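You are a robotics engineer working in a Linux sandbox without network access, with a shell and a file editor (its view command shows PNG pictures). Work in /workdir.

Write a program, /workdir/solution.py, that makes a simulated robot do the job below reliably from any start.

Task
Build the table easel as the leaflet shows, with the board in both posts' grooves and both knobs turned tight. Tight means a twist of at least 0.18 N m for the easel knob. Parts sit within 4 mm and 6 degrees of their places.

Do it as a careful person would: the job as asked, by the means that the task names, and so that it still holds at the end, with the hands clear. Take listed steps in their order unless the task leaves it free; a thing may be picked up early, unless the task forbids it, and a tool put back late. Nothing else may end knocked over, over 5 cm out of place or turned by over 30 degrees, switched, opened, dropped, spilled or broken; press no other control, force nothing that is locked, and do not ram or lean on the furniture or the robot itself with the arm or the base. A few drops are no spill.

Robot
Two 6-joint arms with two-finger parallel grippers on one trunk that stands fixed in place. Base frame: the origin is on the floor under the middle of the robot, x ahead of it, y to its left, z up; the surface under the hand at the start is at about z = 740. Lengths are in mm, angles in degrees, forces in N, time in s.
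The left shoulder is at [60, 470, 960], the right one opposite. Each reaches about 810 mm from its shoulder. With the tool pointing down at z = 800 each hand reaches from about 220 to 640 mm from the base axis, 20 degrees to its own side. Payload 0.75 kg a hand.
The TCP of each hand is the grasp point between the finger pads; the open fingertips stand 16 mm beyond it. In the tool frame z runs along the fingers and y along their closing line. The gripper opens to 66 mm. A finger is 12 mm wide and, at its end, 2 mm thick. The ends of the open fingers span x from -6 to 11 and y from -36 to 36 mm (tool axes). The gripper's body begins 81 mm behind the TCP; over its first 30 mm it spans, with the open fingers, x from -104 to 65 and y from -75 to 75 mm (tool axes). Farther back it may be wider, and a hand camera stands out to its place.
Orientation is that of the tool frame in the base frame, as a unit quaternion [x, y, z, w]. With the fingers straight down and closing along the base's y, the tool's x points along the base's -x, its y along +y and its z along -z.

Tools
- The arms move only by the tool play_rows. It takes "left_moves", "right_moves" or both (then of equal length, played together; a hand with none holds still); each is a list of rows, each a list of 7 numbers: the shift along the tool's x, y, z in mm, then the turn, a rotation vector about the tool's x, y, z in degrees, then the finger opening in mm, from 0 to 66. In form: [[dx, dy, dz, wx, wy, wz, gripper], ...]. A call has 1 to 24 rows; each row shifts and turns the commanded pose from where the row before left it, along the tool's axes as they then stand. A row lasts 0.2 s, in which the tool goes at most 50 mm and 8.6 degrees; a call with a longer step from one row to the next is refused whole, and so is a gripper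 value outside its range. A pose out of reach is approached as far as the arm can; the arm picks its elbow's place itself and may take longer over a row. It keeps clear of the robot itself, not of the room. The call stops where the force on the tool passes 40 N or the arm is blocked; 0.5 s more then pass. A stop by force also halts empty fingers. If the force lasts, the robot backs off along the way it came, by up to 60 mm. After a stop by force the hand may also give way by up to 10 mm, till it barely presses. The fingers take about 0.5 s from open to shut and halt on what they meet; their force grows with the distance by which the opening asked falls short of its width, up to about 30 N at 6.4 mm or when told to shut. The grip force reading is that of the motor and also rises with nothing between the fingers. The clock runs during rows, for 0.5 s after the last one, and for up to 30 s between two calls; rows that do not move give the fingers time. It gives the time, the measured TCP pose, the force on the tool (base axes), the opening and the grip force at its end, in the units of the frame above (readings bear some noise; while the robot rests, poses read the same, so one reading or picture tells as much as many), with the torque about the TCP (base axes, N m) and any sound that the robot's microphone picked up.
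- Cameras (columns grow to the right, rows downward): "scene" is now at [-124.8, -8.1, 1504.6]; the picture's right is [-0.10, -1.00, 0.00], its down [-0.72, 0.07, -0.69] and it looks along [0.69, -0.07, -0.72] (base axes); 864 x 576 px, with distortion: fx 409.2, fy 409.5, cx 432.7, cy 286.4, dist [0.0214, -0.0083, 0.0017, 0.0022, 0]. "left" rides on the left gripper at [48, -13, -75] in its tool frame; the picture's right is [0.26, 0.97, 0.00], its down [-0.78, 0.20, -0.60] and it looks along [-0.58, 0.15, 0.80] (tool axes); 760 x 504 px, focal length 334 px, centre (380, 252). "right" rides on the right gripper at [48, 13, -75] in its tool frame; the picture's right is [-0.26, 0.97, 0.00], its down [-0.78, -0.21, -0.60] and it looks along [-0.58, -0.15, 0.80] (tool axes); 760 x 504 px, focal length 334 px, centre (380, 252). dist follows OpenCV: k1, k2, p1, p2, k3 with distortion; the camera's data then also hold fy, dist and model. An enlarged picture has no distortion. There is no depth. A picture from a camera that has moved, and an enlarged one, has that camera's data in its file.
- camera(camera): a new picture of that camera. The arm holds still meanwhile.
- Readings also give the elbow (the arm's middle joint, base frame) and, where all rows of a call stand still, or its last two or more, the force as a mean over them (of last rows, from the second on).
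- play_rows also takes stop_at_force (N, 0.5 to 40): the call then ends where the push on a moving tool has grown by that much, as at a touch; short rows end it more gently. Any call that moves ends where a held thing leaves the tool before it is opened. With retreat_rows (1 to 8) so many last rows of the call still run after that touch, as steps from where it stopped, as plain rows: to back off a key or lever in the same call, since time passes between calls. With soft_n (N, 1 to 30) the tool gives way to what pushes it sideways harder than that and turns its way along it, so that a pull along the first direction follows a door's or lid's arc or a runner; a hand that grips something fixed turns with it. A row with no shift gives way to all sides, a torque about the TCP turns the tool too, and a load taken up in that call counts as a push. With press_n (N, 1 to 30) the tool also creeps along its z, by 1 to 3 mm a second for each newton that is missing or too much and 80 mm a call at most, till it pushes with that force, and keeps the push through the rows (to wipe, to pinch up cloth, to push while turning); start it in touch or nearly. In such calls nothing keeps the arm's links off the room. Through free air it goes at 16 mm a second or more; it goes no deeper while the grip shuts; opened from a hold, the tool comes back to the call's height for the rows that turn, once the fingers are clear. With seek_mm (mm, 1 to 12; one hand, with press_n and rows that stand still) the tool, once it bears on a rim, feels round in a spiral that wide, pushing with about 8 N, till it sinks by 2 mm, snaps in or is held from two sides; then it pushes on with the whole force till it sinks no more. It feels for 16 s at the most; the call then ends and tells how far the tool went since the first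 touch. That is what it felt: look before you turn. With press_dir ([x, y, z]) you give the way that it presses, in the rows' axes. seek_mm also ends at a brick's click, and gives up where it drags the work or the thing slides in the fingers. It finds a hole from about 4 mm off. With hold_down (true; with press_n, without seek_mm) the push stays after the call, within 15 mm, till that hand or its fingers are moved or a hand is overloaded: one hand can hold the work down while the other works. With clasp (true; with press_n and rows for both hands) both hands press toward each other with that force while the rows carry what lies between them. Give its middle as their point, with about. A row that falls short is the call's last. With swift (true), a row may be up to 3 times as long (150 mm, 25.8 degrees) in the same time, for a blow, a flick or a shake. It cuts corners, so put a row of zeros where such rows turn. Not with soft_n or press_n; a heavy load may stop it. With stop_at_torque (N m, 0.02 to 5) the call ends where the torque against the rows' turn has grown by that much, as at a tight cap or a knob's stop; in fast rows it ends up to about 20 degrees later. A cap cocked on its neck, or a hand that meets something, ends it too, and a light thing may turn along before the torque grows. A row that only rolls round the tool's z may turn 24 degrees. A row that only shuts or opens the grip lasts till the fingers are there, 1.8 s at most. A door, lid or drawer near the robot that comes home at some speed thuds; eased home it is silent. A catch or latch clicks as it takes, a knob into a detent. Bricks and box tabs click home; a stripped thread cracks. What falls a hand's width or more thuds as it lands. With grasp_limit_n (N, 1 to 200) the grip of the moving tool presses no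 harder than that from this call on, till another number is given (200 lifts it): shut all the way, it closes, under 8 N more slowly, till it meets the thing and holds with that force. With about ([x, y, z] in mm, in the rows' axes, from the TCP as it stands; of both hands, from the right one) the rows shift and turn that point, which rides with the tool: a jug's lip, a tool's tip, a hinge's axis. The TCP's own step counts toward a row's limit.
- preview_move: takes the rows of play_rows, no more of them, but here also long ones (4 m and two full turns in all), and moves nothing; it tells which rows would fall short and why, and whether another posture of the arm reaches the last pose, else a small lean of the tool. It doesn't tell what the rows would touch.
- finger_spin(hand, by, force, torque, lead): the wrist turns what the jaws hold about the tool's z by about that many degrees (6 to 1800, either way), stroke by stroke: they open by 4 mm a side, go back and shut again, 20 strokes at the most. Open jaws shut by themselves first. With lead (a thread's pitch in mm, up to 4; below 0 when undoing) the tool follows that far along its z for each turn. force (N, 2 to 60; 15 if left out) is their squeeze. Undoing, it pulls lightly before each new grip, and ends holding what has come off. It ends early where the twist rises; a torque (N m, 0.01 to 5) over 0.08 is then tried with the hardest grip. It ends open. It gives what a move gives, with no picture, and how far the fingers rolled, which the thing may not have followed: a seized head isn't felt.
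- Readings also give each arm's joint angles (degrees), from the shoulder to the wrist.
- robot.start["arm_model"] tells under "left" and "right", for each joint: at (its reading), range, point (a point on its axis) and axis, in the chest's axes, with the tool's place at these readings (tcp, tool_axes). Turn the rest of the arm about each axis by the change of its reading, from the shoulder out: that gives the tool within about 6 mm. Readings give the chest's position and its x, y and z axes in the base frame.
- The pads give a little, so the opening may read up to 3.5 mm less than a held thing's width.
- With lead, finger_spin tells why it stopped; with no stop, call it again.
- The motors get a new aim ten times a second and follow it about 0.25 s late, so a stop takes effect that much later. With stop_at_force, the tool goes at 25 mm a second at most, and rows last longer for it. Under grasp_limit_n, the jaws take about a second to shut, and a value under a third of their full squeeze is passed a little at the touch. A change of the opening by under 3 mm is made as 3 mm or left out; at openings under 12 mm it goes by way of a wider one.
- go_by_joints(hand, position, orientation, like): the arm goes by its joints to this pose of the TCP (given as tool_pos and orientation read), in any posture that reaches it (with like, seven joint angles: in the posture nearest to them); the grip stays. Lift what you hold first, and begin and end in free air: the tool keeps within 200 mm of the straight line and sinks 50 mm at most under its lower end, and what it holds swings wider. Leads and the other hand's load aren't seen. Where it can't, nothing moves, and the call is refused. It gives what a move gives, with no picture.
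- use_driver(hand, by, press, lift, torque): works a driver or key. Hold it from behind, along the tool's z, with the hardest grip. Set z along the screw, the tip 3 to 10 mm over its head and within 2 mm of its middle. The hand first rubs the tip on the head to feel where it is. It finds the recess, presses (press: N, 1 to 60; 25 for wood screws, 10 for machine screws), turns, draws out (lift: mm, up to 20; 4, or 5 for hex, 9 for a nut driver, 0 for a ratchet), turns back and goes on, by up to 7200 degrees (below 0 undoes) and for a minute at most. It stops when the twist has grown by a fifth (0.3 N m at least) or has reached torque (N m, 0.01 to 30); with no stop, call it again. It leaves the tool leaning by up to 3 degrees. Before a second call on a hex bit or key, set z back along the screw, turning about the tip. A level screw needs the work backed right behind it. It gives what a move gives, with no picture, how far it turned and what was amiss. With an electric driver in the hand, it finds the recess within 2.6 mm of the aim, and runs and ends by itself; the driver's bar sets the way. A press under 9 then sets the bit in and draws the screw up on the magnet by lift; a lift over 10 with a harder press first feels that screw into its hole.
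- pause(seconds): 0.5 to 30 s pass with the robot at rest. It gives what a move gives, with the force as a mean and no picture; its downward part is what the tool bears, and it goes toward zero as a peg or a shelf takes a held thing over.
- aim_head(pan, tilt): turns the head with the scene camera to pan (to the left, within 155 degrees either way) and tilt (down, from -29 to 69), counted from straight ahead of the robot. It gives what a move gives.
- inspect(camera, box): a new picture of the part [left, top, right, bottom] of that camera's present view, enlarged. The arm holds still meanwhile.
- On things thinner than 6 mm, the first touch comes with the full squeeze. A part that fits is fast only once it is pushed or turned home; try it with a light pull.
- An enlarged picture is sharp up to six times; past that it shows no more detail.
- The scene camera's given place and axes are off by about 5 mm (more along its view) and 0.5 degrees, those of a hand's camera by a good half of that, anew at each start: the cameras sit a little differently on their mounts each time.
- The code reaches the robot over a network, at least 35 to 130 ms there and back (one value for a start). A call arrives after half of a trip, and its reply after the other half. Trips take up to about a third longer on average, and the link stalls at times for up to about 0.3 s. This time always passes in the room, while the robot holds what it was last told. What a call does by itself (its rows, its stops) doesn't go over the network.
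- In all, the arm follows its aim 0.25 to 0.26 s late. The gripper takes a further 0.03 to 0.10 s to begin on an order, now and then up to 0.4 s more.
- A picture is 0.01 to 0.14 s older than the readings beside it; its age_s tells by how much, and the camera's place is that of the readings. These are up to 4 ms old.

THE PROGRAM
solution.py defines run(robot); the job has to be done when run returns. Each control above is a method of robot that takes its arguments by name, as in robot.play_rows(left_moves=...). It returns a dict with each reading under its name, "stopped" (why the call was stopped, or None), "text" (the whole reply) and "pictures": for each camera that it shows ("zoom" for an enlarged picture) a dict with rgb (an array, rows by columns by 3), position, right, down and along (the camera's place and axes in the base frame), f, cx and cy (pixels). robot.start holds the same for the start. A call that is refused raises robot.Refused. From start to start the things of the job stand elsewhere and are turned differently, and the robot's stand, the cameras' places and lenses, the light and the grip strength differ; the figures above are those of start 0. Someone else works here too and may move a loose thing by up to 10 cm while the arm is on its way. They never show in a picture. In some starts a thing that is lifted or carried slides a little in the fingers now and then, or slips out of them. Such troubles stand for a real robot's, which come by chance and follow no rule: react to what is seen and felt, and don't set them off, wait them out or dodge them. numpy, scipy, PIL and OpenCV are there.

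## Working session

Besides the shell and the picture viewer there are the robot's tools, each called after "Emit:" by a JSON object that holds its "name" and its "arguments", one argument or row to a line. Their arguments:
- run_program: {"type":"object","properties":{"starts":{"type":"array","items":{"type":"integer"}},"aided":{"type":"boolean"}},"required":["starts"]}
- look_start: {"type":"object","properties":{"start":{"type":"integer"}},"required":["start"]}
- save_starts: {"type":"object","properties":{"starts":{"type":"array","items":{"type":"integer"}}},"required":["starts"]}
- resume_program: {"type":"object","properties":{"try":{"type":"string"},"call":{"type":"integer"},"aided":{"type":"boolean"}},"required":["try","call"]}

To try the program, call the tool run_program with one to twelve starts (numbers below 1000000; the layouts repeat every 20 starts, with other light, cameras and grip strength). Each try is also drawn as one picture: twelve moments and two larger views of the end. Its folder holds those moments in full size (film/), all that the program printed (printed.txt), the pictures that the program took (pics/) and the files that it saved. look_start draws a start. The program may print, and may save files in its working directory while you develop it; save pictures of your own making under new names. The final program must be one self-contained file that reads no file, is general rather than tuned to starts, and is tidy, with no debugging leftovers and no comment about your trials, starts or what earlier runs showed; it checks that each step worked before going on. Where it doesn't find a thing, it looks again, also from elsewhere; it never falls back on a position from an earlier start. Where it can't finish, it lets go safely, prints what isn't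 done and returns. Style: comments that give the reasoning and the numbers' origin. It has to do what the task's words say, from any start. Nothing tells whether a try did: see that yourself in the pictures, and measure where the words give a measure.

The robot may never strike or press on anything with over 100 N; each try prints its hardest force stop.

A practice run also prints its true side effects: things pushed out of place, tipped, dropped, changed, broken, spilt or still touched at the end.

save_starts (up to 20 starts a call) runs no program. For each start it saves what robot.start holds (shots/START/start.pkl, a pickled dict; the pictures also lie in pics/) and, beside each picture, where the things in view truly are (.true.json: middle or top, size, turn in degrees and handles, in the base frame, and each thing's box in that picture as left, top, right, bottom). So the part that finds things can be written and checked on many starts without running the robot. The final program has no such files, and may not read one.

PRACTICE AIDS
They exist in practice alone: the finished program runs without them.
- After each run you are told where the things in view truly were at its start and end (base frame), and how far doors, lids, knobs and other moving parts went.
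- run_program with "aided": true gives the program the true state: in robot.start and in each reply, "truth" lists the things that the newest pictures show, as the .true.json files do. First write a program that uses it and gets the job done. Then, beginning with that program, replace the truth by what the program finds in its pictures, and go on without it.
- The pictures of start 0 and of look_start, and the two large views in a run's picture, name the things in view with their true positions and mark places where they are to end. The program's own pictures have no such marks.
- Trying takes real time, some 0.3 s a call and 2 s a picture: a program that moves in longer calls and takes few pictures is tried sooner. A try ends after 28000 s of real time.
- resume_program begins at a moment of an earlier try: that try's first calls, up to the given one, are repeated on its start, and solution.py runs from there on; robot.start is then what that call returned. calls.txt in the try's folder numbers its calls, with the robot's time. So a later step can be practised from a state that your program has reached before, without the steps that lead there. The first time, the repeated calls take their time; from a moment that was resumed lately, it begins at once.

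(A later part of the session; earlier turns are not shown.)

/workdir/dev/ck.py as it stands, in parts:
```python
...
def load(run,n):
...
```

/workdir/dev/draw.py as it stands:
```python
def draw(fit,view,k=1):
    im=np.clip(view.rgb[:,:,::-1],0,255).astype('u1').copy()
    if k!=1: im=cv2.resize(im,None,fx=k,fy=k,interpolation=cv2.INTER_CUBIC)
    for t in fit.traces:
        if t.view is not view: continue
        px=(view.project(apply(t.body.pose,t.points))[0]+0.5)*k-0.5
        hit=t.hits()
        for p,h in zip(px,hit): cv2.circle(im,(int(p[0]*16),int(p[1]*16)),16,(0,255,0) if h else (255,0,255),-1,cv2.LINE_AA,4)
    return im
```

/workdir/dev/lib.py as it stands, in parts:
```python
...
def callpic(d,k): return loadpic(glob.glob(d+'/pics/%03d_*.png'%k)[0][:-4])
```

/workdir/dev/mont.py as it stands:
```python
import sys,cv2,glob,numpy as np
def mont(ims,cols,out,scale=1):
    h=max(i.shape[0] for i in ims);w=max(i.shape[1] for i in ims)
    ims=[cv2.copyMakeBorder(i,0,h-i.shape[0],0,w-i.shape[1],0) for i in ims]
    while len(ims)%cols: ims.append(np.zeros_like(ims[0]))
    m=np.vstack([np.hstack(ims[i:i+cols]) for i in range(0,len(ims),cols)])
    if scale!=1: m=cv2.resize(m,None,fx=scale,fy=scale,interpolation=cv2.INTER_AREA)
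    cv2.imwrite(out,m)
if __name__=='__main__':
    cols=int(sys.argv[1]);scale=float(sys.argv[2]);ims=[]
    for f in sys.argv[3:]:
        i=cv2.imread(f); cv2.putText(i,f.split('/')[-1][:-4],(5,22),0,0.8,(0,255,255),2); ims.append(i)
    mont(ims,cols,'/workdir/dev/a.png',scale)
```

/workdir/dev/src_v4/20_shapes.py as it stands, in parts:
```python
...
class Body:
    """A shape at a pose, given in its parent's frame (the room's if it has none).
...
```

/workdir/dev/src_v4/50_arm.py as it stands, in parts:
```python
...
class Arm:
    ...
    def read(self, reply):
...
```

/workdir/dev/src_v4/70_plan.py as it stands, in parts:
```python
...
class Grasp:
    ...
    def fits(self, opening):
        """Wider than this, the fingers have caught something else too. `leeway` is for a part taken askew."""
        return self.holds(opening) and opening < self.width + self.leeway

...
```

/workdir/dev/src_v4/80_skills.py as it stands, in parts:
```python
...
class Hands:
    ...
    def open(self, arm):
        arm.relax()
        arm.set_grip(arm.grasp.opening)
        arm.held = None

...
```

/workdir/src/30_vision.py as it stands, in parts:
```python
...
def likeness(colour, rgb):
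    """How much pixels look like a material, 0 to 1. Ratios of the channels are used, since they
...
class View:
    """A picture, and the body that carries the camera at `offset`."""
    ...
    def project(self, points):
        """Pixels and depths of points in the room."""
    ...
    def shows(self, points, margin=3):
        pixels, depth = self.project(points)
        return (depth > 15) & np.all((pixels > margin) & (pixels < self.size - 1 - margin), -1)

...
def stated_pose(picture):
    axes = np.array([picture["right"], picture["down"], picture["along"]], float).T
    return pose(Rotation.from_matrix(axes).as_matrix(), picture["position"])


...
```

View /workdir/dev/a.png

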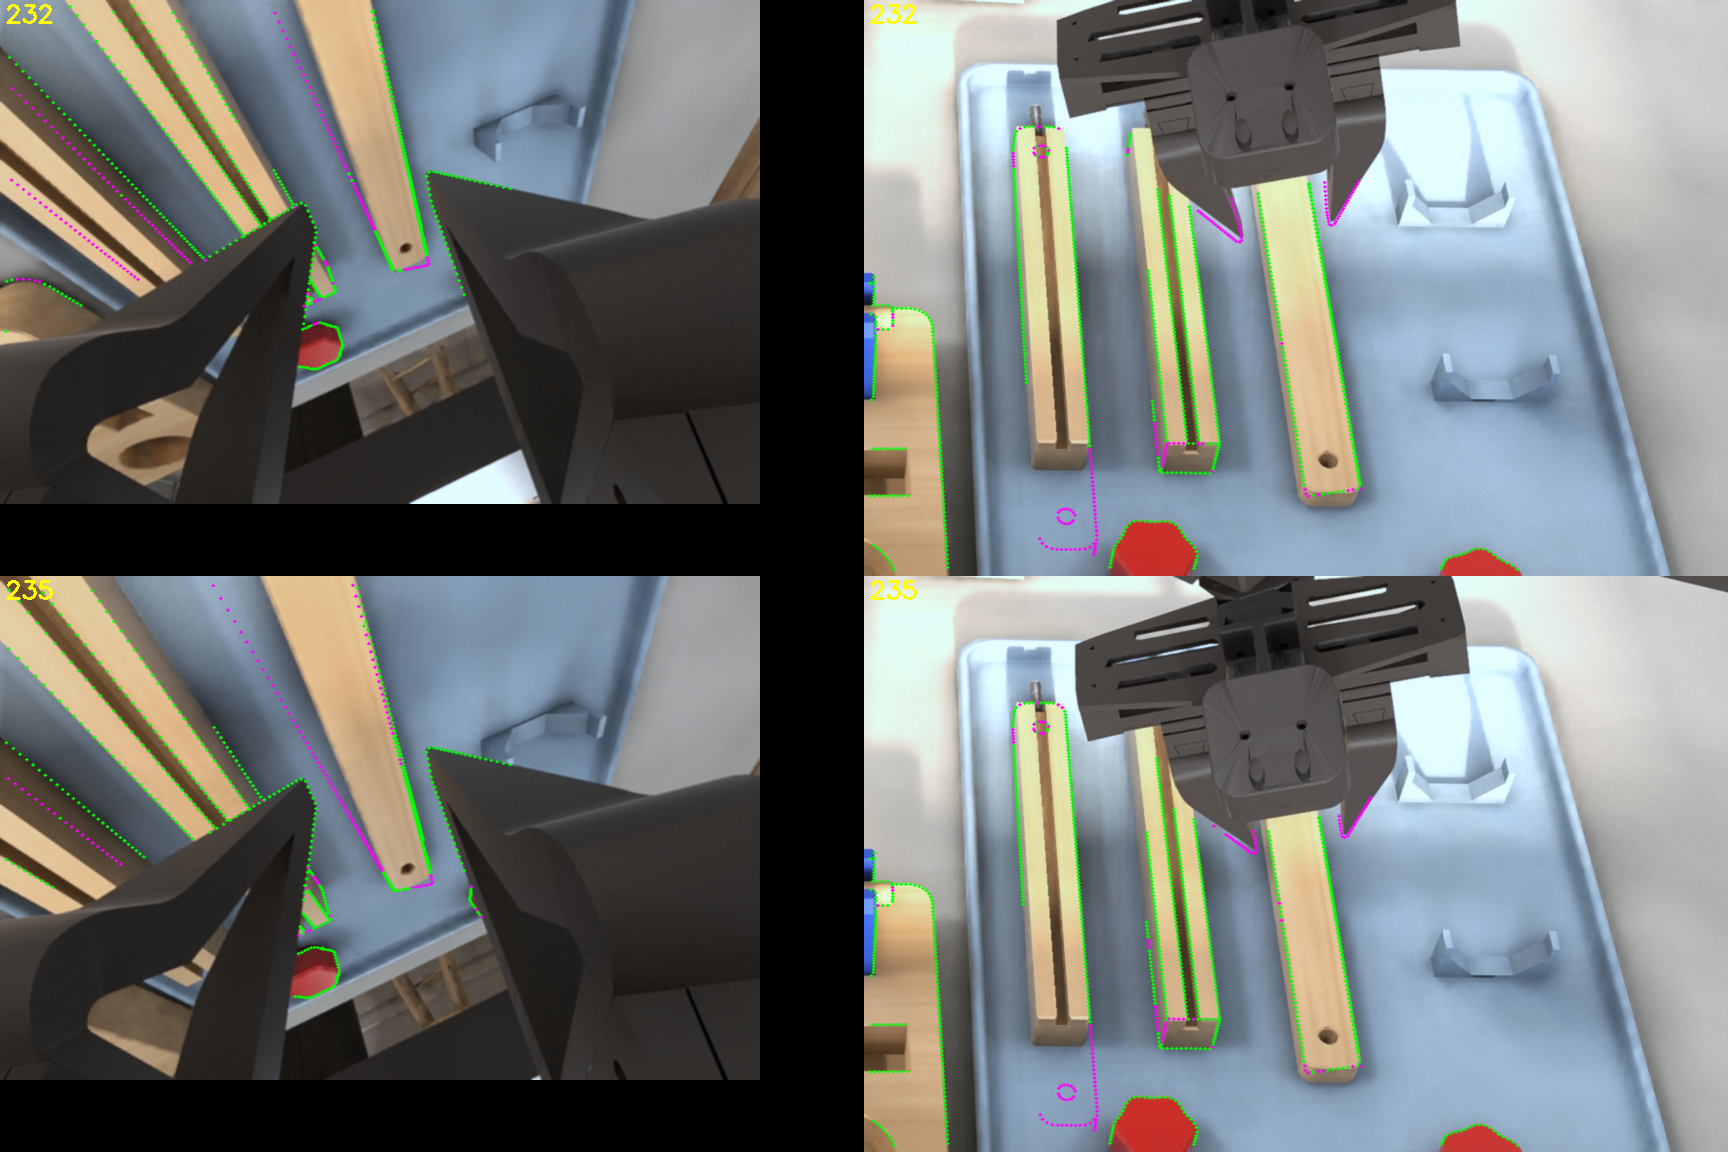

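```bash
cd /workdir; sed -n 1,100p runs/024_start117/notes.txt | cut -c1-170
```

```text
[8]    twins tray [(565, 858)] False
[8]    cand tray 0 [ 553.12  450.   -216.      0.  ] 0.81
[9]    twins tray [(921, 1010)] False
[9]    cand tray 0 [914.24 462.   412.   176.  ] 0.94
[10]    twins base [(786, 1243), (172, 1001)] False
[10]    cand base 0 [792.8  467.61  74.    88.  ] 0.8
[11]    twins board [(538, 588)] False
[11]    cand board 0 [537.68 523.61 406.    84.  ] 0.95
[12]    twins roll [(-720, 51)] False
[12]    cand roll 0 [-718.38  301.61  618.     88.  ] 0.09
[13]    twins roll [(-425, 135)] False
[13]    cand roll 0 [-424.93  623.61  678.      0.  ] 0.27
[14]    twins roll [(-378, 158)] False
[14]    cand roll 0 [-378.18  365.61  248.    176.  ] 0.31
[15]    twins roll [(-841, 4)] False
[15]    cand roll 0 [-841.25  693.61  620.     96.  ] 0.01
[16]    twins roll [(-287, 146)] False
[16]    cand roll 0 [-285.74  363.61  -56.    172.  ] 0.34
[17]    twins roll [(-413, 173)] False
[17]    cand roll 0 [-412.38  365.61 -680.      4.  ] 0.31
[18]    twins rail [(-425, 190)] False
[18]    cand rail 0 [   0.    463.61 -170.    176.  ] 0.0
[19]    twins rail [(-37, 154)] False
[19]    cand rail 0 [  -3.19  455.61 -114.      0.  ] 0.6
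[20]    twins rail [(-353, 196)] False
[20]    cand rail 0 [   0.    497.61 -166.      4.  ] 0.0
[21]    twins rail [(46, 153)] False
[21]    cand rail 1 [-225.17  449.61 -114.      0.  ] 0.39
[22]    twins rail [(47, 158)] False
[22]    cand rail 1 [-179.84  477.61 -116.    176.  ] 0.42
[23]    twins rail [(-487, 107)] False
[23]    cand rail 1 [-478.5   445.61 -166.      0.  ] 0.22
[24]    twins rail [(-150, 147)] False
[24]    cand rail 1 [-297.65  475.61 -170.    176.  ] 0.39
[25]    twins rail [(-631, 121)] False
[25]    cand rail 1 [-641.64  465.61 -224.      0.  ] 0.19
[26]    twins rail [(-765, 87)] False
[26]    cand rail 1 [-765.66  365.61 -220.    176.  ] 0.13
[27]    twins post [(407, 636), (138, 360), (131, 358), (-52, 416), (40, 331), (39, 333), (314, 607), (-143, 392)] False
[27]    cand post 0 [ 400.33  471.61 -170.    176.  ] 0.8
[28]    twins post [(-922, 149), (-516, 135), (-516, 135), (-700, 235), (-546, 135), (-551, 135), (-955, 145), (-745, 230)] False
[28]    cand post 0 [   0.    411.61 -224.    176.  ] 0.0
[29]    twins post [(-428, 177), (-433, 177), (-837, 184), (-545, 301), (-808, 185), (-399, 177), (-399, 177), (-509, 303)] False
[29]    cand post 0 [   0.    447.61 -224.      0.  ] 0.0
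[30]    twins fork [(306, 323), (19, 202)] False
[30]    cand fork 0 [309.34 361.61 320.    83.15] 0.97
[31]    twins fork [(207, 281), (-46, 175)] False
[31]    cand fork 0 [202.08 367.61 388.    93.55] 0.84
[32]    twins cup [(248, 251)] False
[32]    cand cup 0 [247.81 367.61 446.     0.  ] 0.99
[33]    twins cup [(241, 249)] False
[33]    cand cup 0 [236.45 377.61 524.     0.  ] 0.97
[34]    twins knob [(97, 104)] False
[34]    cand knob 0 [  97.41  331.61 -146.      0.  ] 0.96
[35]    twins knob [(115, 115)] False
[35]    cand knob 0 [ 114.88  315.61 -274.      0.  ] 1.0
[37]       fit  rail 0.14 | [ 7.19 -0.6   1.01 -0.08  3.01 -4.62] | 0.93
[39]       fit  post 0.59 | [-0.93  0.2  -1.41 -0.08  0.48 -0.26] | 0.72
[41]       fit  rail 0.63 finger 0.56 | [-0.42  1.08 -0.01 -0.07  0.42 -0.04] | 0.87
[43]       fit   | [ 1.08 -2.15 -0.94  0.56 -0.42 -0.1 ] | 0.98
[46]       fit   | [ 2.36 -8.38  1.97  0.53  2.22 -3.65] | 0.95
[48]       fit  rail 0.59 | [-0.38 -0.99  2.01 -0.3   0.02 -0.34] | 0.90
[50]       fit  rail 0.32 | [1.97 0.89 0.97 0.24 0.33 0.07] | 0.76
[52]       fit   | [ 0.62  0.43  0.6   0.02  0.35 -0.25] | 0.90
[55]    twins roll [(230, 341)] False
[55]    cand roll 0 [ 222.86  475.32 -298.      0.  ] 0.81
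[55]    twins post [(2, 390), (-5, 594), (-336, 461), (2, 390), (-389, 446), (-66, 575), (-33, 383), (-38, 381)] True
[55]    cand post 0 [   6.61  459.32 -212.      0.  ] 0.6
[55]    twins post [(9, 383), (79, 611), (-352, 438), (9, 383), (-400, 430), (41, 606), (-33, 378), (-33, 378)] True
[55]    cand post 0 [   3.66  495.32 -214.    176.  ] 0.6
[56] drag 8 0.8 [(array([-82. , -80.5,  -8. ]), array([ -44.,   29.,   99.,    2.,   50., -135.]), array([ -57.,   21.,  113.,    2.,   43., -152.])), (array([114.5, -53.
[63]       fit  cup 0.56 finger 0.57 finger 0.29 rail 0.36 | [ 0.34  0.47 -0.19  0.12 -0.52 -0.16] [ 0.17  1.12 -0.78  0.03 -0.15 -0.01] | 0.91 0.75 0.82
[66] closed 11.2 11
[67] closed 21.6 21
[68]    dragged 1 [ 3. -1.  0.  2.  0.  1.] [-0.5  0.1 -0.4  0.1] [ 8. -7. -2.] [ 4.  4. -3.] 11.2 21.4
[69]    dragged 2 [ 2. -1.  0.  2.  1.  0.] [-0.7  0.  -0.8  0. ] [ 7. -6. -3.] [ 8. 10. -5.] 11.2 21.3
[70]    dragged 3 [ 2. -0.  1.  2.  1.  0.] [-1.  -0.1 -1.1 -0.1] [ 9. -7. -2.] [10. 14. -3.] 11.2 21.3
[71]    dragged 4 [ 2. -0.  1.  2.  2.  1.] [-1.3 -0.2 -1.4 -0.2] [ 8. -6. -1.] [ 9. 10. -2.] 11.2 21.3
[72]    dragged 5 [ 2. -1.  1.  2.  1.  1.] [-1.6 -0.2 -1.6 -0.2] [ 8. -6.  0.] [ 9. 13. -0.] 11.2 21.3
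[73]    dragged 6 [ 1. -1.  1.  0.  1.  1.] [-1.5 -0.2 -1.6 -0.2] [ 7. -7.  0.] [ 8. 12. -1.] 11.2 21.3
[74]    dragged 7 [ 2. -1.  0.  2.  2.  1.] [-1.7 -0.2 -1.8 -0.3] [ 7. -6.  1.] [10. 13. -0.] 11.2 21.3
[75]    dragged 7 [ 2. -1.  0.  2.  1.  1.] [-1.9 -0.2 -2.  -0.3] [-3.  7.  6.] [8. 9. 6.] 11.2 21.3
[84]       fit  rail 0.19 | [ 0.68  0.88 -0.3  -0.04  0.1  -0.17] [ 0.96 -0.9  -1.87  0.09 -0.19 -0.07] | 0.86 0.85 0.92
[84] base [364.27  65.05] -89.71058465412412 wanted [361.32  64.95] -89.999999999911
[87]       fit  rail 0.46 post 0.10 | | 0.82
[88]    refind rail True [ 1.58  0.8  -0.14 -0.32 -0.1   0.3 ]  0.49
[89]    refind post True [ -6.55  -7.97  17.41 -17.53 -13.7    1.98] free 0.68
[89] CHECKPOINT
[89] PLAN right fork -> right fork 6.5 left [-0.   -3.27 46.  ] [-11.  39.  93.  -4.  80. -12.] [-43.  41.  89. -82.  34. 108.]
[95]       fit  finger 0.21 | [ 0.69  0.82  0.41  0.31 -0.28  0.  ] | 0.97 0.96
[95]    twins fork [(517, 552), (21, 340)] False
[98]       fit   | [ 0.45  0.29  0.11  0.03 -0.05  0.02] | 0.93 0.95
[99] at grasp [-0.48  0.52 -0.35 -0.15  0.48 -0.06]
[100] closed 32.9 34
[103]       fit  finger 0.53 | [-0.11  0.06 -0.16  0.08 -0.01 -0.06] | 0.93 0.95
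[103] lifted 32.9 [-0.02  0.13 -0.73  0.85 -0.73  0.38]
[103] REFUSED go_by_joints it found no way there; nothing moved
[109]       fit adrift rail 0.38 post 0.14 finger 0.58 | [ 0.46 -1.02  1.04 -0.11  0.44 -0.01] | 0.58 0.84
[110]    relocate left -462 0.48 [-0.83 -0.57  1.12 -0.46 -0.28 -0.09]
[110]       fit  rail 0.38 post 0.20 finger 0.64 | [ 0.48 -1.03  1.03 -0.11  0.45 -0.01] | 0.58 0.84
```

```bash
cd /workdir; cat dev/t30.py; cat > dev/t44.py <<'E'
exec(open('/workdir/dev/lib.py').read())
d='/workdir/runs/024_start117'
print(sorted(os.listdir(d+'/pics'))[:16])
F=open(d+'/fits.pkl','rb')
for _ in range(30):
    r=pickle.load(F)
    z=[v for v in r['views'] if r['bodies'][v[-1]][0]=='head']
    if z: bal=z[0][3]; break
print('balance',bal)
p=callpic(d,7); q=callpic(d,27); out=[]
for x in(p,q):
    v=View(x,Body('h'),stated_pose(x),bal)
    out+=[x['rgb'][:,:,::-1],np.uint8(255*np.dstack([likeness(c,v.rgb) for c in('tray','white','wood')]))]
    for pt in([480,-107,766],[478,-219,756],[400,-219,756],[560,-219,756],[462,83,770],[500,-260,744],[472,-297,788],[600,100,740]):
        px=v.project(np.array(pt,float)+(0,6,0))[0].astype(int)
        if v.shows(np.array(pt,float)): print(pt,x['rgb'][px[1],px[0]],v.rgb[px[1],px[0]].round())
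cv2.imwrite('/workdir/dev/a.png',np.vstack([np.hstack(out[:2]),np.hstack(out[2:])]))
E
python3 dev/t44.py
```

```text
"""replays take_stock; prints the scores of all rotations for posts"""
src=open('/workdir/dev/t24.py').read()
exec(src[:src.index('_t=room.test')])
note=lambda *a: print(*a) if "twins" in a[0] else None
_t=room.test; K=[]
def test(kind,where,view):
    r=_t(kind,where,view)
    if kind=='post': print('   ->',np.round(r[:2],2),middle(r[2]),'stud',r[2].pose[:3,2].round(),'groove',r[2].pose[:3,0].round()); K.append((r[2],view))
    return r
room.test=test
room.take_stock()
exec(open('/workdir/dev/fits.py').read().split('def paint')[1].split("if __name__")[0].join(['def paint','']))
ims=[]
for p in room.all('post'):
    v=[v for b,v in K if np.linalg.norm(middle(b)-middle(p))<15][-1]; ims+=paint(Fit([v],[p],[p],room.bodies()),[v])
mont(ims,2,'/workdir/dev/a.png',1)
['000_left.json', '000_left.png', '000_right.json', '000_right.png', '000_scene.json', '000_scene.png', '001_left.json', '001_left.png', '003_right.json', '003_right.png', '007_scene.json', '007_scene.png', '008_zoom.json', '008_zoom.png', '009_zoom.json', '009_zoom.png']
balance [0.9  1.   1.12]
[480, -107, 766] [130 118 104] [123. 123. 120.]
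[478, -219, 756] [182 154 117] [167. 159. 138.]
[400, -219, 756] [177 142 109] [160. 143. 125.]
[560, -219, 756] [219 209 194] [194. 205. 211.]
[462, 83, 770] [255 198 136] [228. 198. 152.]
[500, -260, 744] [162 167 168] [146. 166. 188.]
[472, -297, 788] [255 254 248] [229. 254. 276.]
[600, 100, 740] [227 201 174] [204. 200. 194.]
[480, -107, 766] [170 147 127] [148. 143. 139.]
[478, -219, 756] [193 156 122] [172. 154. 135.]
[400, -219, 756] [202 157 113] [182. 157. 127.]
[500, -260, 744] [179 183 185] [160. 182. 206.]
[472, -297, 788] [255 255 255] [229. 254. 285.]
```

View /workdir/dev/a.png

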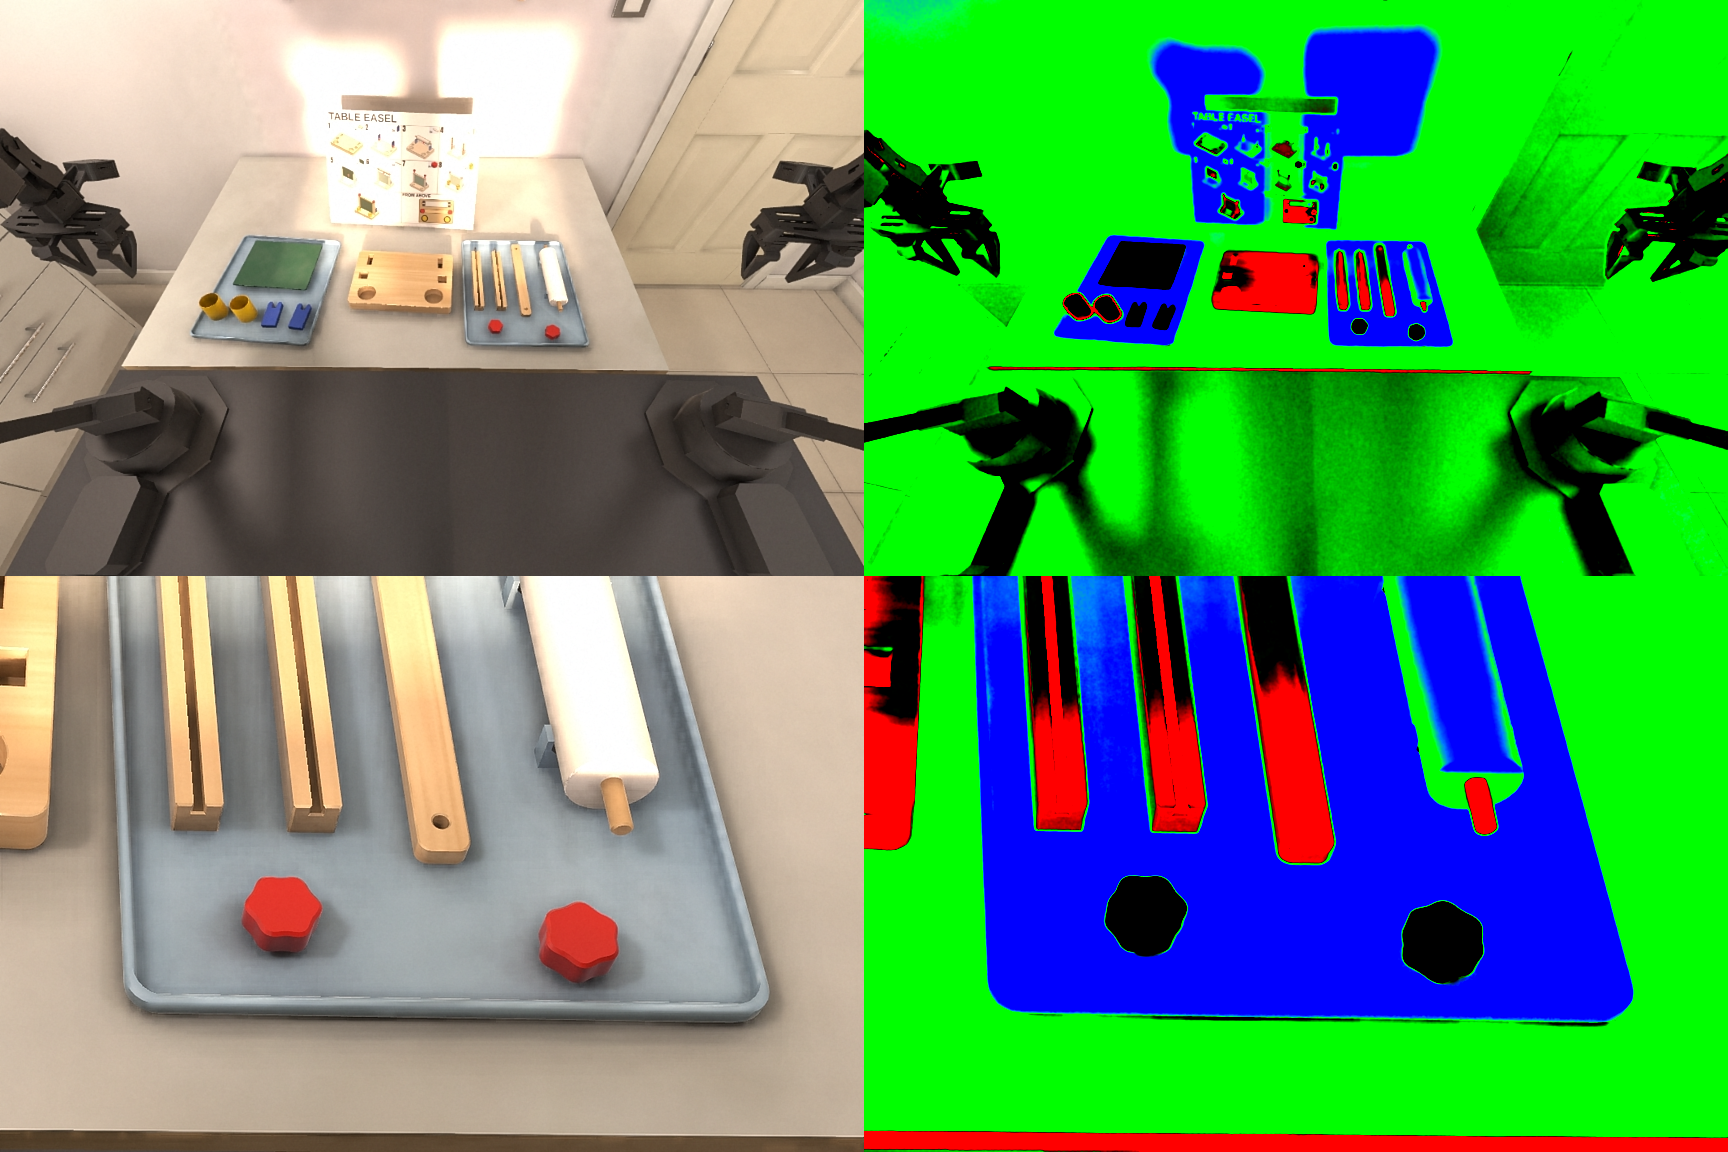

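```bash
cd /workdir; cat dev/t24.py; ls dev/*.py | tr '\n' ' '
```

```text
exec(open('/workdir/dev/lib.py').read())
note=print
trace_fit=lambda *a:None
d='/workdir/runs/'+sys.argv[1]
L=readlog(d); PICS=iter(sorted((p for p in glob.glob(d+'/pics/*.png') if not os.path.basename(p).startswith('000')),key=lambda p:int(os.path.basename(p).split('_')[0])))
class R:
    Refused=Exception
    def __init__(s): s.k=0; s.start=L[0][2]
    def __getattr__(s,n):
        def call(**kw):
            s.k+=1
            name,k,r=L[s.k]; assert name==n,(name,n,s.k)
            if n=='inspect' and k!=kw: print('box differs',k,kw)
            r=dict(r); r['pictures']={c:{**p,'rgb':cv2.imread(next(PICS))[:,:,::-1]} for c,p in r['pictures'].items()} if n in('camera','inspect') else {}
            return r
        return call
B=Builder(R()); room=B.room
for arm in room.arms:
    room.fit_camera(arm); arm.jump(B.hands.home(arm))
room.face_table()
_t=room.test
def test(kind,where,view):
    if kind=='post':
        thing = Body(kind, SHAPES[kind], where)
        print('  traces',len(Trace(view,thing,room.bodies())),len(Trace(view,thing,[])),[(b.name,len(Trace(view,thing,[b]))) for b in room.bodies() if len(Trace(view,thing,[b]))<len(Trace(view,thing,[]))],middle(thing))
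    r=_t(kind,where,view)
    if kind=='post': print('   ->',r[:2],middle(r[2])); 
    return r
room.test=test
room.take_stock()
dev/brief.py dev/chk.py dev/ck.py dev/col.py dev/dims.py dev/draw.py dev/e1.py dev/e2.py dev/e3.py dev/e4.py dev/e5.py dev/e6.py dev/e7.py dev/e8.py dev/e9.py dev/ed.py dev/final.py dev/final_out.py dev/fits.py dev/goals.py dev/kn.py dev/lay.py dev/lean.py dev/lib.py dev/logger.py dev/mont.py dev/r2.py dev/rect.py dev/t1.py dev/t10.py dev/t11.py dev/t12.py dev/t13.py dev/t14.py dev/t15.py dev/t16.py dev/t17.py dev/t18.py dev/t19.py dev/t2.py dev/t20.py dev/t21.py dev/t22.py dev/t23.py dev/t24.py dev/t25.py dev/t26.py dev/t27.py dev/t28.py dev/t29.py dev/t3.py dev/t30.py dev/t31.py dev/t32.py dev/t33.py dev/t34.py dev/t35.py dev/t4.py dev/t40.py dev/t41.py dev/t42.py dev/t43.py dev/t44.py dev/t5.py dev/t6.py dev/t7.py dev/t8.py dev/t9.py dev/tr.py dev/x_drop.py 
```

```bash
cd /workdir; for s in 110 113 118 105; do python3 dev/brief.py 024_start$s | sed 's/<[0-9]* spun[^>]*> *//g; s/ -> [a-z]* *[a-z]* / /; s/{post T}//g' | cut -c1-250; done | grep -v "^\[[0-9]*\] \(right fork\|left fork\|paper roll\|left post\|right post\|left cup\|right cup\)[^{<]*$" | cut -c1-200; grep -n -B3 "refind board" runs/024_start107/notes.txt | cut -c1-160 | head -8; grep -h "refind" runs/024*/notes.txt | grep free | cut -c1-100 | head -30
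```

```text
== 024_start110
<59 STOPPED play_rows stopped in row 5 (left hand): the held thing left the tool; the commanded pose is now the measured one>
[70] base [439.9 -11.0] -46.4 wanted [392.3   0.  ] -89.9
[104] base [389.1   0.3 ] -90.6 wanted [392.3   0.  ] -89.9
[142] left fork 5.8 left: L20 p20 u20 p19 {RELOC left 324 0.85 [-0.1  -0.25 -3.69  0.43  0.17  0.07]} s-2 {RELOC left 455 0.81 [ 0.1   1.01  3.15 -0.36 -0.25 -0.15]} END 0.2/-0.3 0°
[351] board 19.2 left: S158 p157 S158 p156 u150 s126 s103 s80 s57 s35 s14 s2 s2 {board T} p2 {board T} s3 {board T} p6 {board T} END 1.1/0.9 0°
[441] rail 7.0 right: S22 p16 s1 s1 END 0.7/0.5 2°
[483] left knob 4.0 right: {knob F} <489 TROUBLE advance the knob isn't where it was expected > {knob F} <494 lost knob [ 361.63 -322.86  753.53] False> <496 found knob [ 347.7  -386.81  754.5 ] [0. 0
[496] left knob 5.0 right: S2 p-0 END 0.3/-0.3 1° <635 TIGHT 2 0.3 6.04 [0.08 0.13 0.08 0.07 0.11 0.1  0.11]> 
[638] right knob 0.1 right: S0 p-1 END 0.2/-1.0 0° <788 TIGHT 2 -0.8 6.08 [0.14 0.11 0.11 0.09 0.06 0.15 0.15]>
  LEAN [  0.52   0.68 164.35] [-99.39   0.48 169.86] [ 99.98   0.34 169.67]
== 024_start113
{RELOC left 657 0.66 [-1.91 -0.99 -1.91  0.43  0.82 -0.72]} {RELOC left 1163 0.82 [-0.89  1.48 -2.48  0.27  0.67  0.2 ]}
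[81] base [331.2 -16.8] -89.4 wanted [332.5 -18.8] -89.9
[337] board 19.2 left: S155 p153 s126 s103 s78 s56 s33 s10 s2 s1 p3 END 0.7/0.5 0°
[410] rail 6.0 right: S16 s2 s2 END 0.3/0.7 2°
[452] left knob 3.2 right: S5 p4 S4 p0 END 0.7/-0.2 1° <599 TIGHT 2 0.0 6.05 [0.12 0.09 0.08 0.07 0.09 0.1  0.12]>
[602] right knob 0.2 right: S3 p0 END 0.1/-0.5 0°  <745 TIGHT 2 -1.0 6.04 [0.11 0.09 0.1  0.11 0.1  0.1  0.1 ]> 
  LEAN [  0.75   0.06 164.65] [-99.37  -0.25 170.2 ] [101.02   0.06 169.52] 
== 024_start118
[62] base [445.0 -22.6] 176.5 wanted [447.3 -24.0] 176.2
[102] base [403.3   0.1] -90.3 wanted [402.1   0. ] -89.9
[257] right post 8.6 right: {post F} <263 TROUBLE advance the post isn't where it was expected > {post F} <268 lost post [ 519.94 -198.76  754.52] False> <270 found post [ 521.08 -267.35  755.  ] [ 1.
[376] board 24.8 left: S152 s129 s105 s81 s58 s35 s11 s1 END 0.9/0.7 0°
[442] rail 6.1 right: S22 p18 s2 s2 p2 END 0.8/0.6 2°
[489] left knob 4.8 right: S3 p2 s0 END 0.5/-0.2 1° <628 TIGHT 2 0.4 6.05 [0.1  0.09 0.1  0.1  0.09 0.1  0.1 ]>
[630] right knob 0.0 right: S3 p-0 END 0.5/-0.1 1°  <762 TIGHT 2 0.7 6.01 [0.02 0.08 0.08 0.06 0.08 0.08 0.11]>
  LEAN [  0.39  -2.3  164.98] [100.51  -2.31 170.49] [-100.17   -1.72  169.72]
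  shoved 0 [ 1.13  0.01 -0.25]
  shoved 3 [-0.49 -0.1  -0.21]
  LEAN [  0.34  -0.59 164.69] [100.43  -0.2  170.05] [-100.32   -0.31  169.71] 
== 024_start105
[62] base [346.9 -23.6] -90.8 wanted [348.2 -22.9] -89.9
[226] left post 4.7 right: L22 p22 L13 s-1 END 0.1/0.2 0° {roll T} {fork T}
[279] right post 8.0 right: L21 p21 L12 s1 {RELOC right 553 0.94 [ 1.61 -1.43 -0.51 -0.08 -0.43  1.4 ]} END 0.4/0.1 1°
[329] right post 1.4 right: {RELOC right 2001 0.92 [-11.39   3.01   0.88   0.47   1.54  -0.29]} L10 s-0 END 0.4/0.8 1° {roll T} {fork T}
[372] board 19.5 left: S157 p152 s127 s102 s77 s53 s30 s8 s1 END 1.1/1.1 0° {board T} {cup T} {cup T}
[441] rail 5.4 right: S18 p13 s1 s2 END 0.4/0.3 2°
[479] left knob 3.6 right: S3 p-0 END 0.3/-0.5 0° <614 TIGHT 2 0.3 6.05 [0.07 0.06 0.07 0.1  0.1  0.06 0.08]>
[617] right knob 0.2 right: S1 p-0 END 0.1/0.1 1°  <747 TIGHT 2 0.3 6.02 [0.08 0.13 0.09 0.12 0.09 0.06 0.14]> 
  LEAN [ -0.02  -0.18 165.21] [ 99.18  -0.12 170.5 ] [-99.95  -0.89 170.47]
152-[197]    twins fork [(208, 235), (15, 137)] False
153-[197] END fork [ 0.11  0.09 -0.2 ] [ 0.3   0.5  -0.07]
154-[200]       fit  board 0.05 cup 0.32 cup 0.23 | | 0.79
155:[201]    refind board True [ 8.79 -6.46  1.75  0.27  0.7   0.62] free 0.99
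[201]    refind board True [ 8.79 -6.46  1.75  0.27  0.7   0.62] free 0.99
[89]    refind post True [ -6.55  -7.97  17.41 -17.53 -13.7    1.98] free 0.68
[251]    refind post True [-21.35  11.91  37.96  -0.35 -26.96   8.67] free 0.58
[282]    refind post True [-6.84  6.39 15.64 -1.1  -8.61  3.95] free 0.55
[293]    refind post True [-25.4    3.93  11.6   -0.22 -14.75   4.43] free 0.52
[305]    refind post True [ 25.42  -8.48 -23.62   0.55  17.1   -6.21] free 0.68
[315]    refind post True [-26.83   8.08  23.01  -0.97 -23.8    7.56] free 0.58
[327]    refind post True [ 26.93 -15.83 -49.62   1.01  39.2  -12.1 ] free 0.58
```

```bash
cd /workdir; awk -F'[][]' '$2>=44 && $2<=100' runs/024_start110/notes.txt | cut -c1-200 | grep -v "drag [0-9]" | head -40; echo; awk -F'[][]' '$2>=715 && $2<=745' runs/024_start104/notes.txt | grep -v nudge | cut -c1-170
```

```text
[44]       fit   | [-0.24 -1.54 -1.79  0.37 -0.32  0.59] [ 0.01  1.    0.02  0.05 -0.02  0.04] | 0.95 0.92 0.82
[47] closed 22.0 21
[48] closed 13.5 11
[49]    dragged 1 [ 4. -0.  1.  5. -3.  1.] [-0.8  0.  -0.9  0.6] [-0.  1. -4.] [13. 11. -6.] 21.7 12.2
[50]    dragged 2 [ 4. -1.  4.  6. -5.  1.] [-1.7  0.2 -1.9  1.6] [ 8. -7. -5.] [15. 10. -6.] 20.3 12.0
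[51]    dragged 3 [ 3. -0.  4.  5. -4.  1.] [-2.3  0.2 -2.5  2.3] [ 8. -6. -4.] [-1. -5. -5.] 20.3 11.8
[52]    dragged 4 [ 3. -0.  5.  5. -3.  1.] [-2.8  0.3 -3.1  2.8] [ 8. -8. -4.] [13.  8. -5.] 20.3 11.6
[53]    dragged 5 [-2. -3.  4. -1.  4.  1.] [-2.2  0.9 -2.5  1.7] [ 6. -8. -3.] [15.  7. -5.] 20.5 11.6
[54]    dragged 6 [-6. -5.  4. -3.  6.  1.] [-0.8  1.8 -1.5  0.2] [ 4. -8. -2.] [ 4.  2. -5.] 20.7 11.8
[55]    dragged 7 [-7. -5.  4. -2.  5.  1.] [ 0.5  2.7 -0.9 -0.8] [-1. -3. -4.] [12. 12. -3.] 20.7 11.8
[56]    dragged 8 [-4. -5.  4.  1.  0.  1.] [ 1.1  3.4 -0.8 -0.8] [  3. -12.  -3.] [12. 10. -2.] 20.5 11.6
[57]    dragged 9 [-2. -4.  4.  3. -1.  1.] [ 1.1  3.9 -1.2 -0.7] [ 1. -9. -2.] [14. 10.  0.] 20.5 11.4
[58]    dragged 10 [-0. -3.  5.  4. -2.  1.] [ 0.9  4.2 -1.8 -0.5] [  3. -10.  -0.] [14.  9. -0.] 20.5 11.6
[59] STOPPED play_rows stopped in row 5 (left hand): the held thing left the tool; the commanded pose is now the measured one
[70]       fit  post 0.64 | [ 0.35  0.54 -0.26 -0.2   0.13  0.08] [-1.06  0.5  -0.74  0.2   0.03  0.13] | 0.95 0.95 0.86
[70] base [439.92 -11.02] -46.49177202118563 wanted [392.34   0.  ] -89.99999999990999
[73]       fit   | | 0.90
[73] CHECKPOINT
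[80]       fit  board 0.56 roll 0.63 | [ 1.28 -1.46 -0.27 -0.47 -0.45  0.27] [-0.12  0.5  -1.38  0.14  0.    0.11] | 0.94 0.95 0.85
[83] closed 21.3 21
[84] closed 12.2 11
[85]    dragged 1 [-1. -2. -0. -1. -2. -1.] [0.2 0.4 0.2 0.4] [  8. -15.  -5.] [-10. -11.   3.] 21.3 12.2
[86]    dragged 2 [-1. -1. -0.  1. -0. -1.] [ 0.4  0.7 -0.1  0.4] [  7. -13.  -5.] [10.  8. -5.] 21.3 12.0
[87]    dragged 3 [-2. -2. -0.  1. -1. -1.] [ 0.8  1.  -0.4  0.5] [  7. -11.  -4.] [11.  7. -5.] 21.3 11.6
[88]    dragged 4 [-1. -1. -0.  1.  0. -1.] [ 0.9  1.  -0.5  0.5] [ 5. -9. -4.] [11.  9. -6.] 21.3 11.2
[89]    dragged 5 [-2. -0. -0.  0.  0. -1.] [ 1.3  0.9 -0.5  0.4] [-10.   8.   3.] [ 7.  8. -4.] 21.3 11.2
[90]    dragged 6 [-3. -0. -0. -1. -0. -1.] [ 1.8  0.8 -0.3  0.5] [-13.   9.   3.] [ 5.  4. -4.] 21.3 11.2
[91]    dragged 7 [ 1. -1. -0.  2. -1. -1.] [ 1.4  0.8 -0.7  0.6] [  9. -12.  -6.] [11. 10. -0.] 21.3 11.2
[92]    dragged 8 [ 2. -1. -1.  3. -0. -0.] [ 0.9  0.8 -1.2  0.6] [ 10. -11.  -6.] [10.  9. -0.] 21.3 11.2
[93]    dragged 9 [ 1. -0. -0.  2. -0. -1.] [ 0.6  0.8 -1.4  0.6] [ 10. -10.  -6.] [ 9. 10.  0.] 21.3 11.2
[94]    dragged 10 [ 2. -1. -0.  3. -0. -1.] [ 0.1  0.8 -1.8  0.7] [ 7. -9. -6.] [9. 9. 1.] 21.3 11.2
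[95]    dragged 10 [-1. -0. -0.  0.  0. -1.] [ 0.3  0.7 -1.7  0.7] [ 4. -5. -7.] [9. 9. 0.] 21.3 11.2

[716]       fit  finger 0.65 | [-0.07 -0.14  0.22 -0.01  0.05 -0.06] | 1.00 0.99
[716] lifted 43.6 [-0.85  0.06 -0.98  0.11  0.35  0.01]
[717] REFUSED go_by_joints it found no way there; nothing moved
[724]       fit  finger 0.59 | [ 0.89  0.43 -0.24  0.03  0.05  0.02] | 0.92 0.97
[724]    seen [ 0.23  1.73 35.32] [-0.44 -0.04  0.  ]
[727]       fit  finger 0.59 | [ 0.37 -0.23 -0.1   0.04  0.02  0.  ] | 0.96 0.94
[727]    seen [ 0.26  0.87 27.81] [ 0.3   0.13 -0.  ]
[729]    settled [ 0.1   0.34 24.71]
[730]    pushed 0 [-1.24 -1.36 21.13]
[731]    pressed [-1.01 -1.36 20.82]
[734]       fit astray cup 0.40 finger 0.59 | [ 0.18 -0.2  -0.3  -0.01  0.01  0.01] | 0.96 0.97
[734]    refind cup True [-0.01  0.06  0.01  0.3   0.03 -0.18]  0.69
[734]       fit  cup 0.40 finger 0.59 | [ 0.18 -0.2  -0.3  -0.01  0.01  0.01] | 0.96 0.97
[734] TROUBLE advance the cup isn't where it was expected 
[742]       fit  post 0.55 | | 0.95
[743]    refind post True [ 0.12 -0.04 -0.02  0.13 -0.05  0.42]  0.63
[743] CHECKPOINT
```

```bash
cd /workdir; cat dev/tr.py; python3 dev/tr.py 024_start107 tray,board 400 | cut -c1-100; python3 dev/tr.py 024_start105 tray,board 400 | cut -c1-100;  awk -F'[][]' '$2>=118 && $2<=200' runs/024_start107/notes.txt | grep -v "nudge\|fit" | cut -c1-130
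```

```text
"""tr.py RUN [kinds]: changes of truth in an aided run"""
exec(open('/workdir/dev/lib.py').read())
L=readlog('runs/'+sys.argv[1]); kinds=sys.argv[2].split(','); hi=int(sys.argv[3]) if len(sys.argv)>3 else 9999; seen=[]
for i,(n,k,r) in enumerate(L[:hi]):
    if 'truth' in r and r.get('pictures'):
        T=r['truth']; T=T['things'] if isinstance(T,dict) else T
        for t in T:
            k=t['name'].split()[-1]; v=np.r_[t['centre'],t['yaw'],t.get('tilt',0)]
            if k in kinds and not any(a==k and np.abs(b-v).max()<3 for a,b in seen): seen.append((k,v)); print(i,round(r.get('time_s',0)),k,v.astype(int))
0 0 board [472 266 758 -85   0]
0 0 tray [412 261 748 -85   0]
0 0 tray [ 399 -365  752  -92    0]
185 0 tray [415 259 748 -85   0]
188 0 board [476 262 758 -85   0]
191 0 board [480 260 758 -85   0]
191 0 tray [420 255 748 -85   0]
0 0 board [504 262 758 -93   0]
0 0 tray [444 265 748 -93   0]
0 0 tray [ 439 -361  752  -91    0]
385 0 board [511 262 824 -92  33]
385 0 tray [434 265 748 -93   0]
390 0 board [ 253  124 1197   83   93]
392 0 board [ 352  -21 1035   88   90]
398 0 board [ 352  -22 1009   89   90]
[118] CHECKPOINT
[118] PLAN left fork -> left fork 6.2 left [-0.01 -2.54 46.  ] [-43.  37.  88.  -9.  67. -37.] [-34.  39. 115.  68. -62. -23.]
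[123]    twins fork [(272, 303), (-54, 172)] False
[127] at grasp [-0.34  0.76  1.1   0.01  0.13  0.03]
[128] closed 32.8 34
[131] lifted 32.8 [-0.87  0.14  0.91  0.29 -0.32 -0.55]
[132] REFUSED go_by_joints it found no way there; nothing moved
[133] REFUSED go_by_joints it found no way there; nothing moved
[139]    seen [-2.8   0.82 34.48] [ 0.8   0.16 -0.44]
[142]    seen [ 2.33  2.83 33.  ] [ 13.99 -14.26  -0.03]
[143]    leaning [-1.01 -0.99] 20 [ 0.29 -0.43 -1.45]
[145]    pushed 0 [-0.96 -5.73 20.85]
[146]    pressed [-0.85 -5.57 20.83]
[149]    seen [-0.95 -0.79 31.19] [ 4.2  -0.01 -0.19]
[152]    seen [ 5.37  2.72 33.78] [ 13.66 -14.5   -0.18]
[154]    leaning [-1.01 -0.99] 20 [-0.73 -0.09 -0.47]
[156]    pushed 1 [-1.4  -7.17 21.2 ]
[157]    pressed [ 0.09 -8.38 21.48]
[160]    seen [-0.07 -8.16 31.84] [-1.55 -0.07 -0.6 ]
[163]    seen [-1.76 -0.49 29.26] [ 0.05 -0.1  -0.41]
[166]    settled [ 0.32 -0.32 24.79]
[167]    pushed 2 [ 1.73 -1.45 21.39]
[168]    pressed [ 2.12 -1.54 21.26]
[171]    seen [ 2.69 -1.76 30.57] [ 0.4   0.29 -0.61]
[174]    seen [-1.29 -4.25 34.8 ] [-13.96  14.27   0.36]
[175]    leaning [1.01 0.99] 20 [ 0.13 -0.35  1.56]
[177]    pushed 3 [ 0.76 -2.77 11.65]
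[179]    seen [ 0.17  0.31 12.96] [ 3.23 -0.71 -0.52]
[180]    slid [ 1.76 -1.33  6.17]
[181]    slid [ 1.73 -1.45  6.18]
[183]    seen [0.39 0.01 5.93] [-0.13  0.01 -0.22]
[184]    pressed [ 1.11 -0.68  6.17]
[186]    seen [ 0.06 -0.05  5.97] [-0.06  0.55 -0.51]
[187]    slid [ 0.96 -1.94  8.04]
[189]    seen [ 0.16 -0.19  8.01] [-0.84  0.23 -0.4 ]
[190]    pressed [ 1.76 -2.07  7.76]
[192]    seen [-0.3   0.21  7.88] [0.29 1.23 0.01]
[197]    twins fork [(208, 235), (15, 137)] False
[197] END fork [ 0.11  0.09 -0.2 ] [ 0.3   0.5  -0.07]
```

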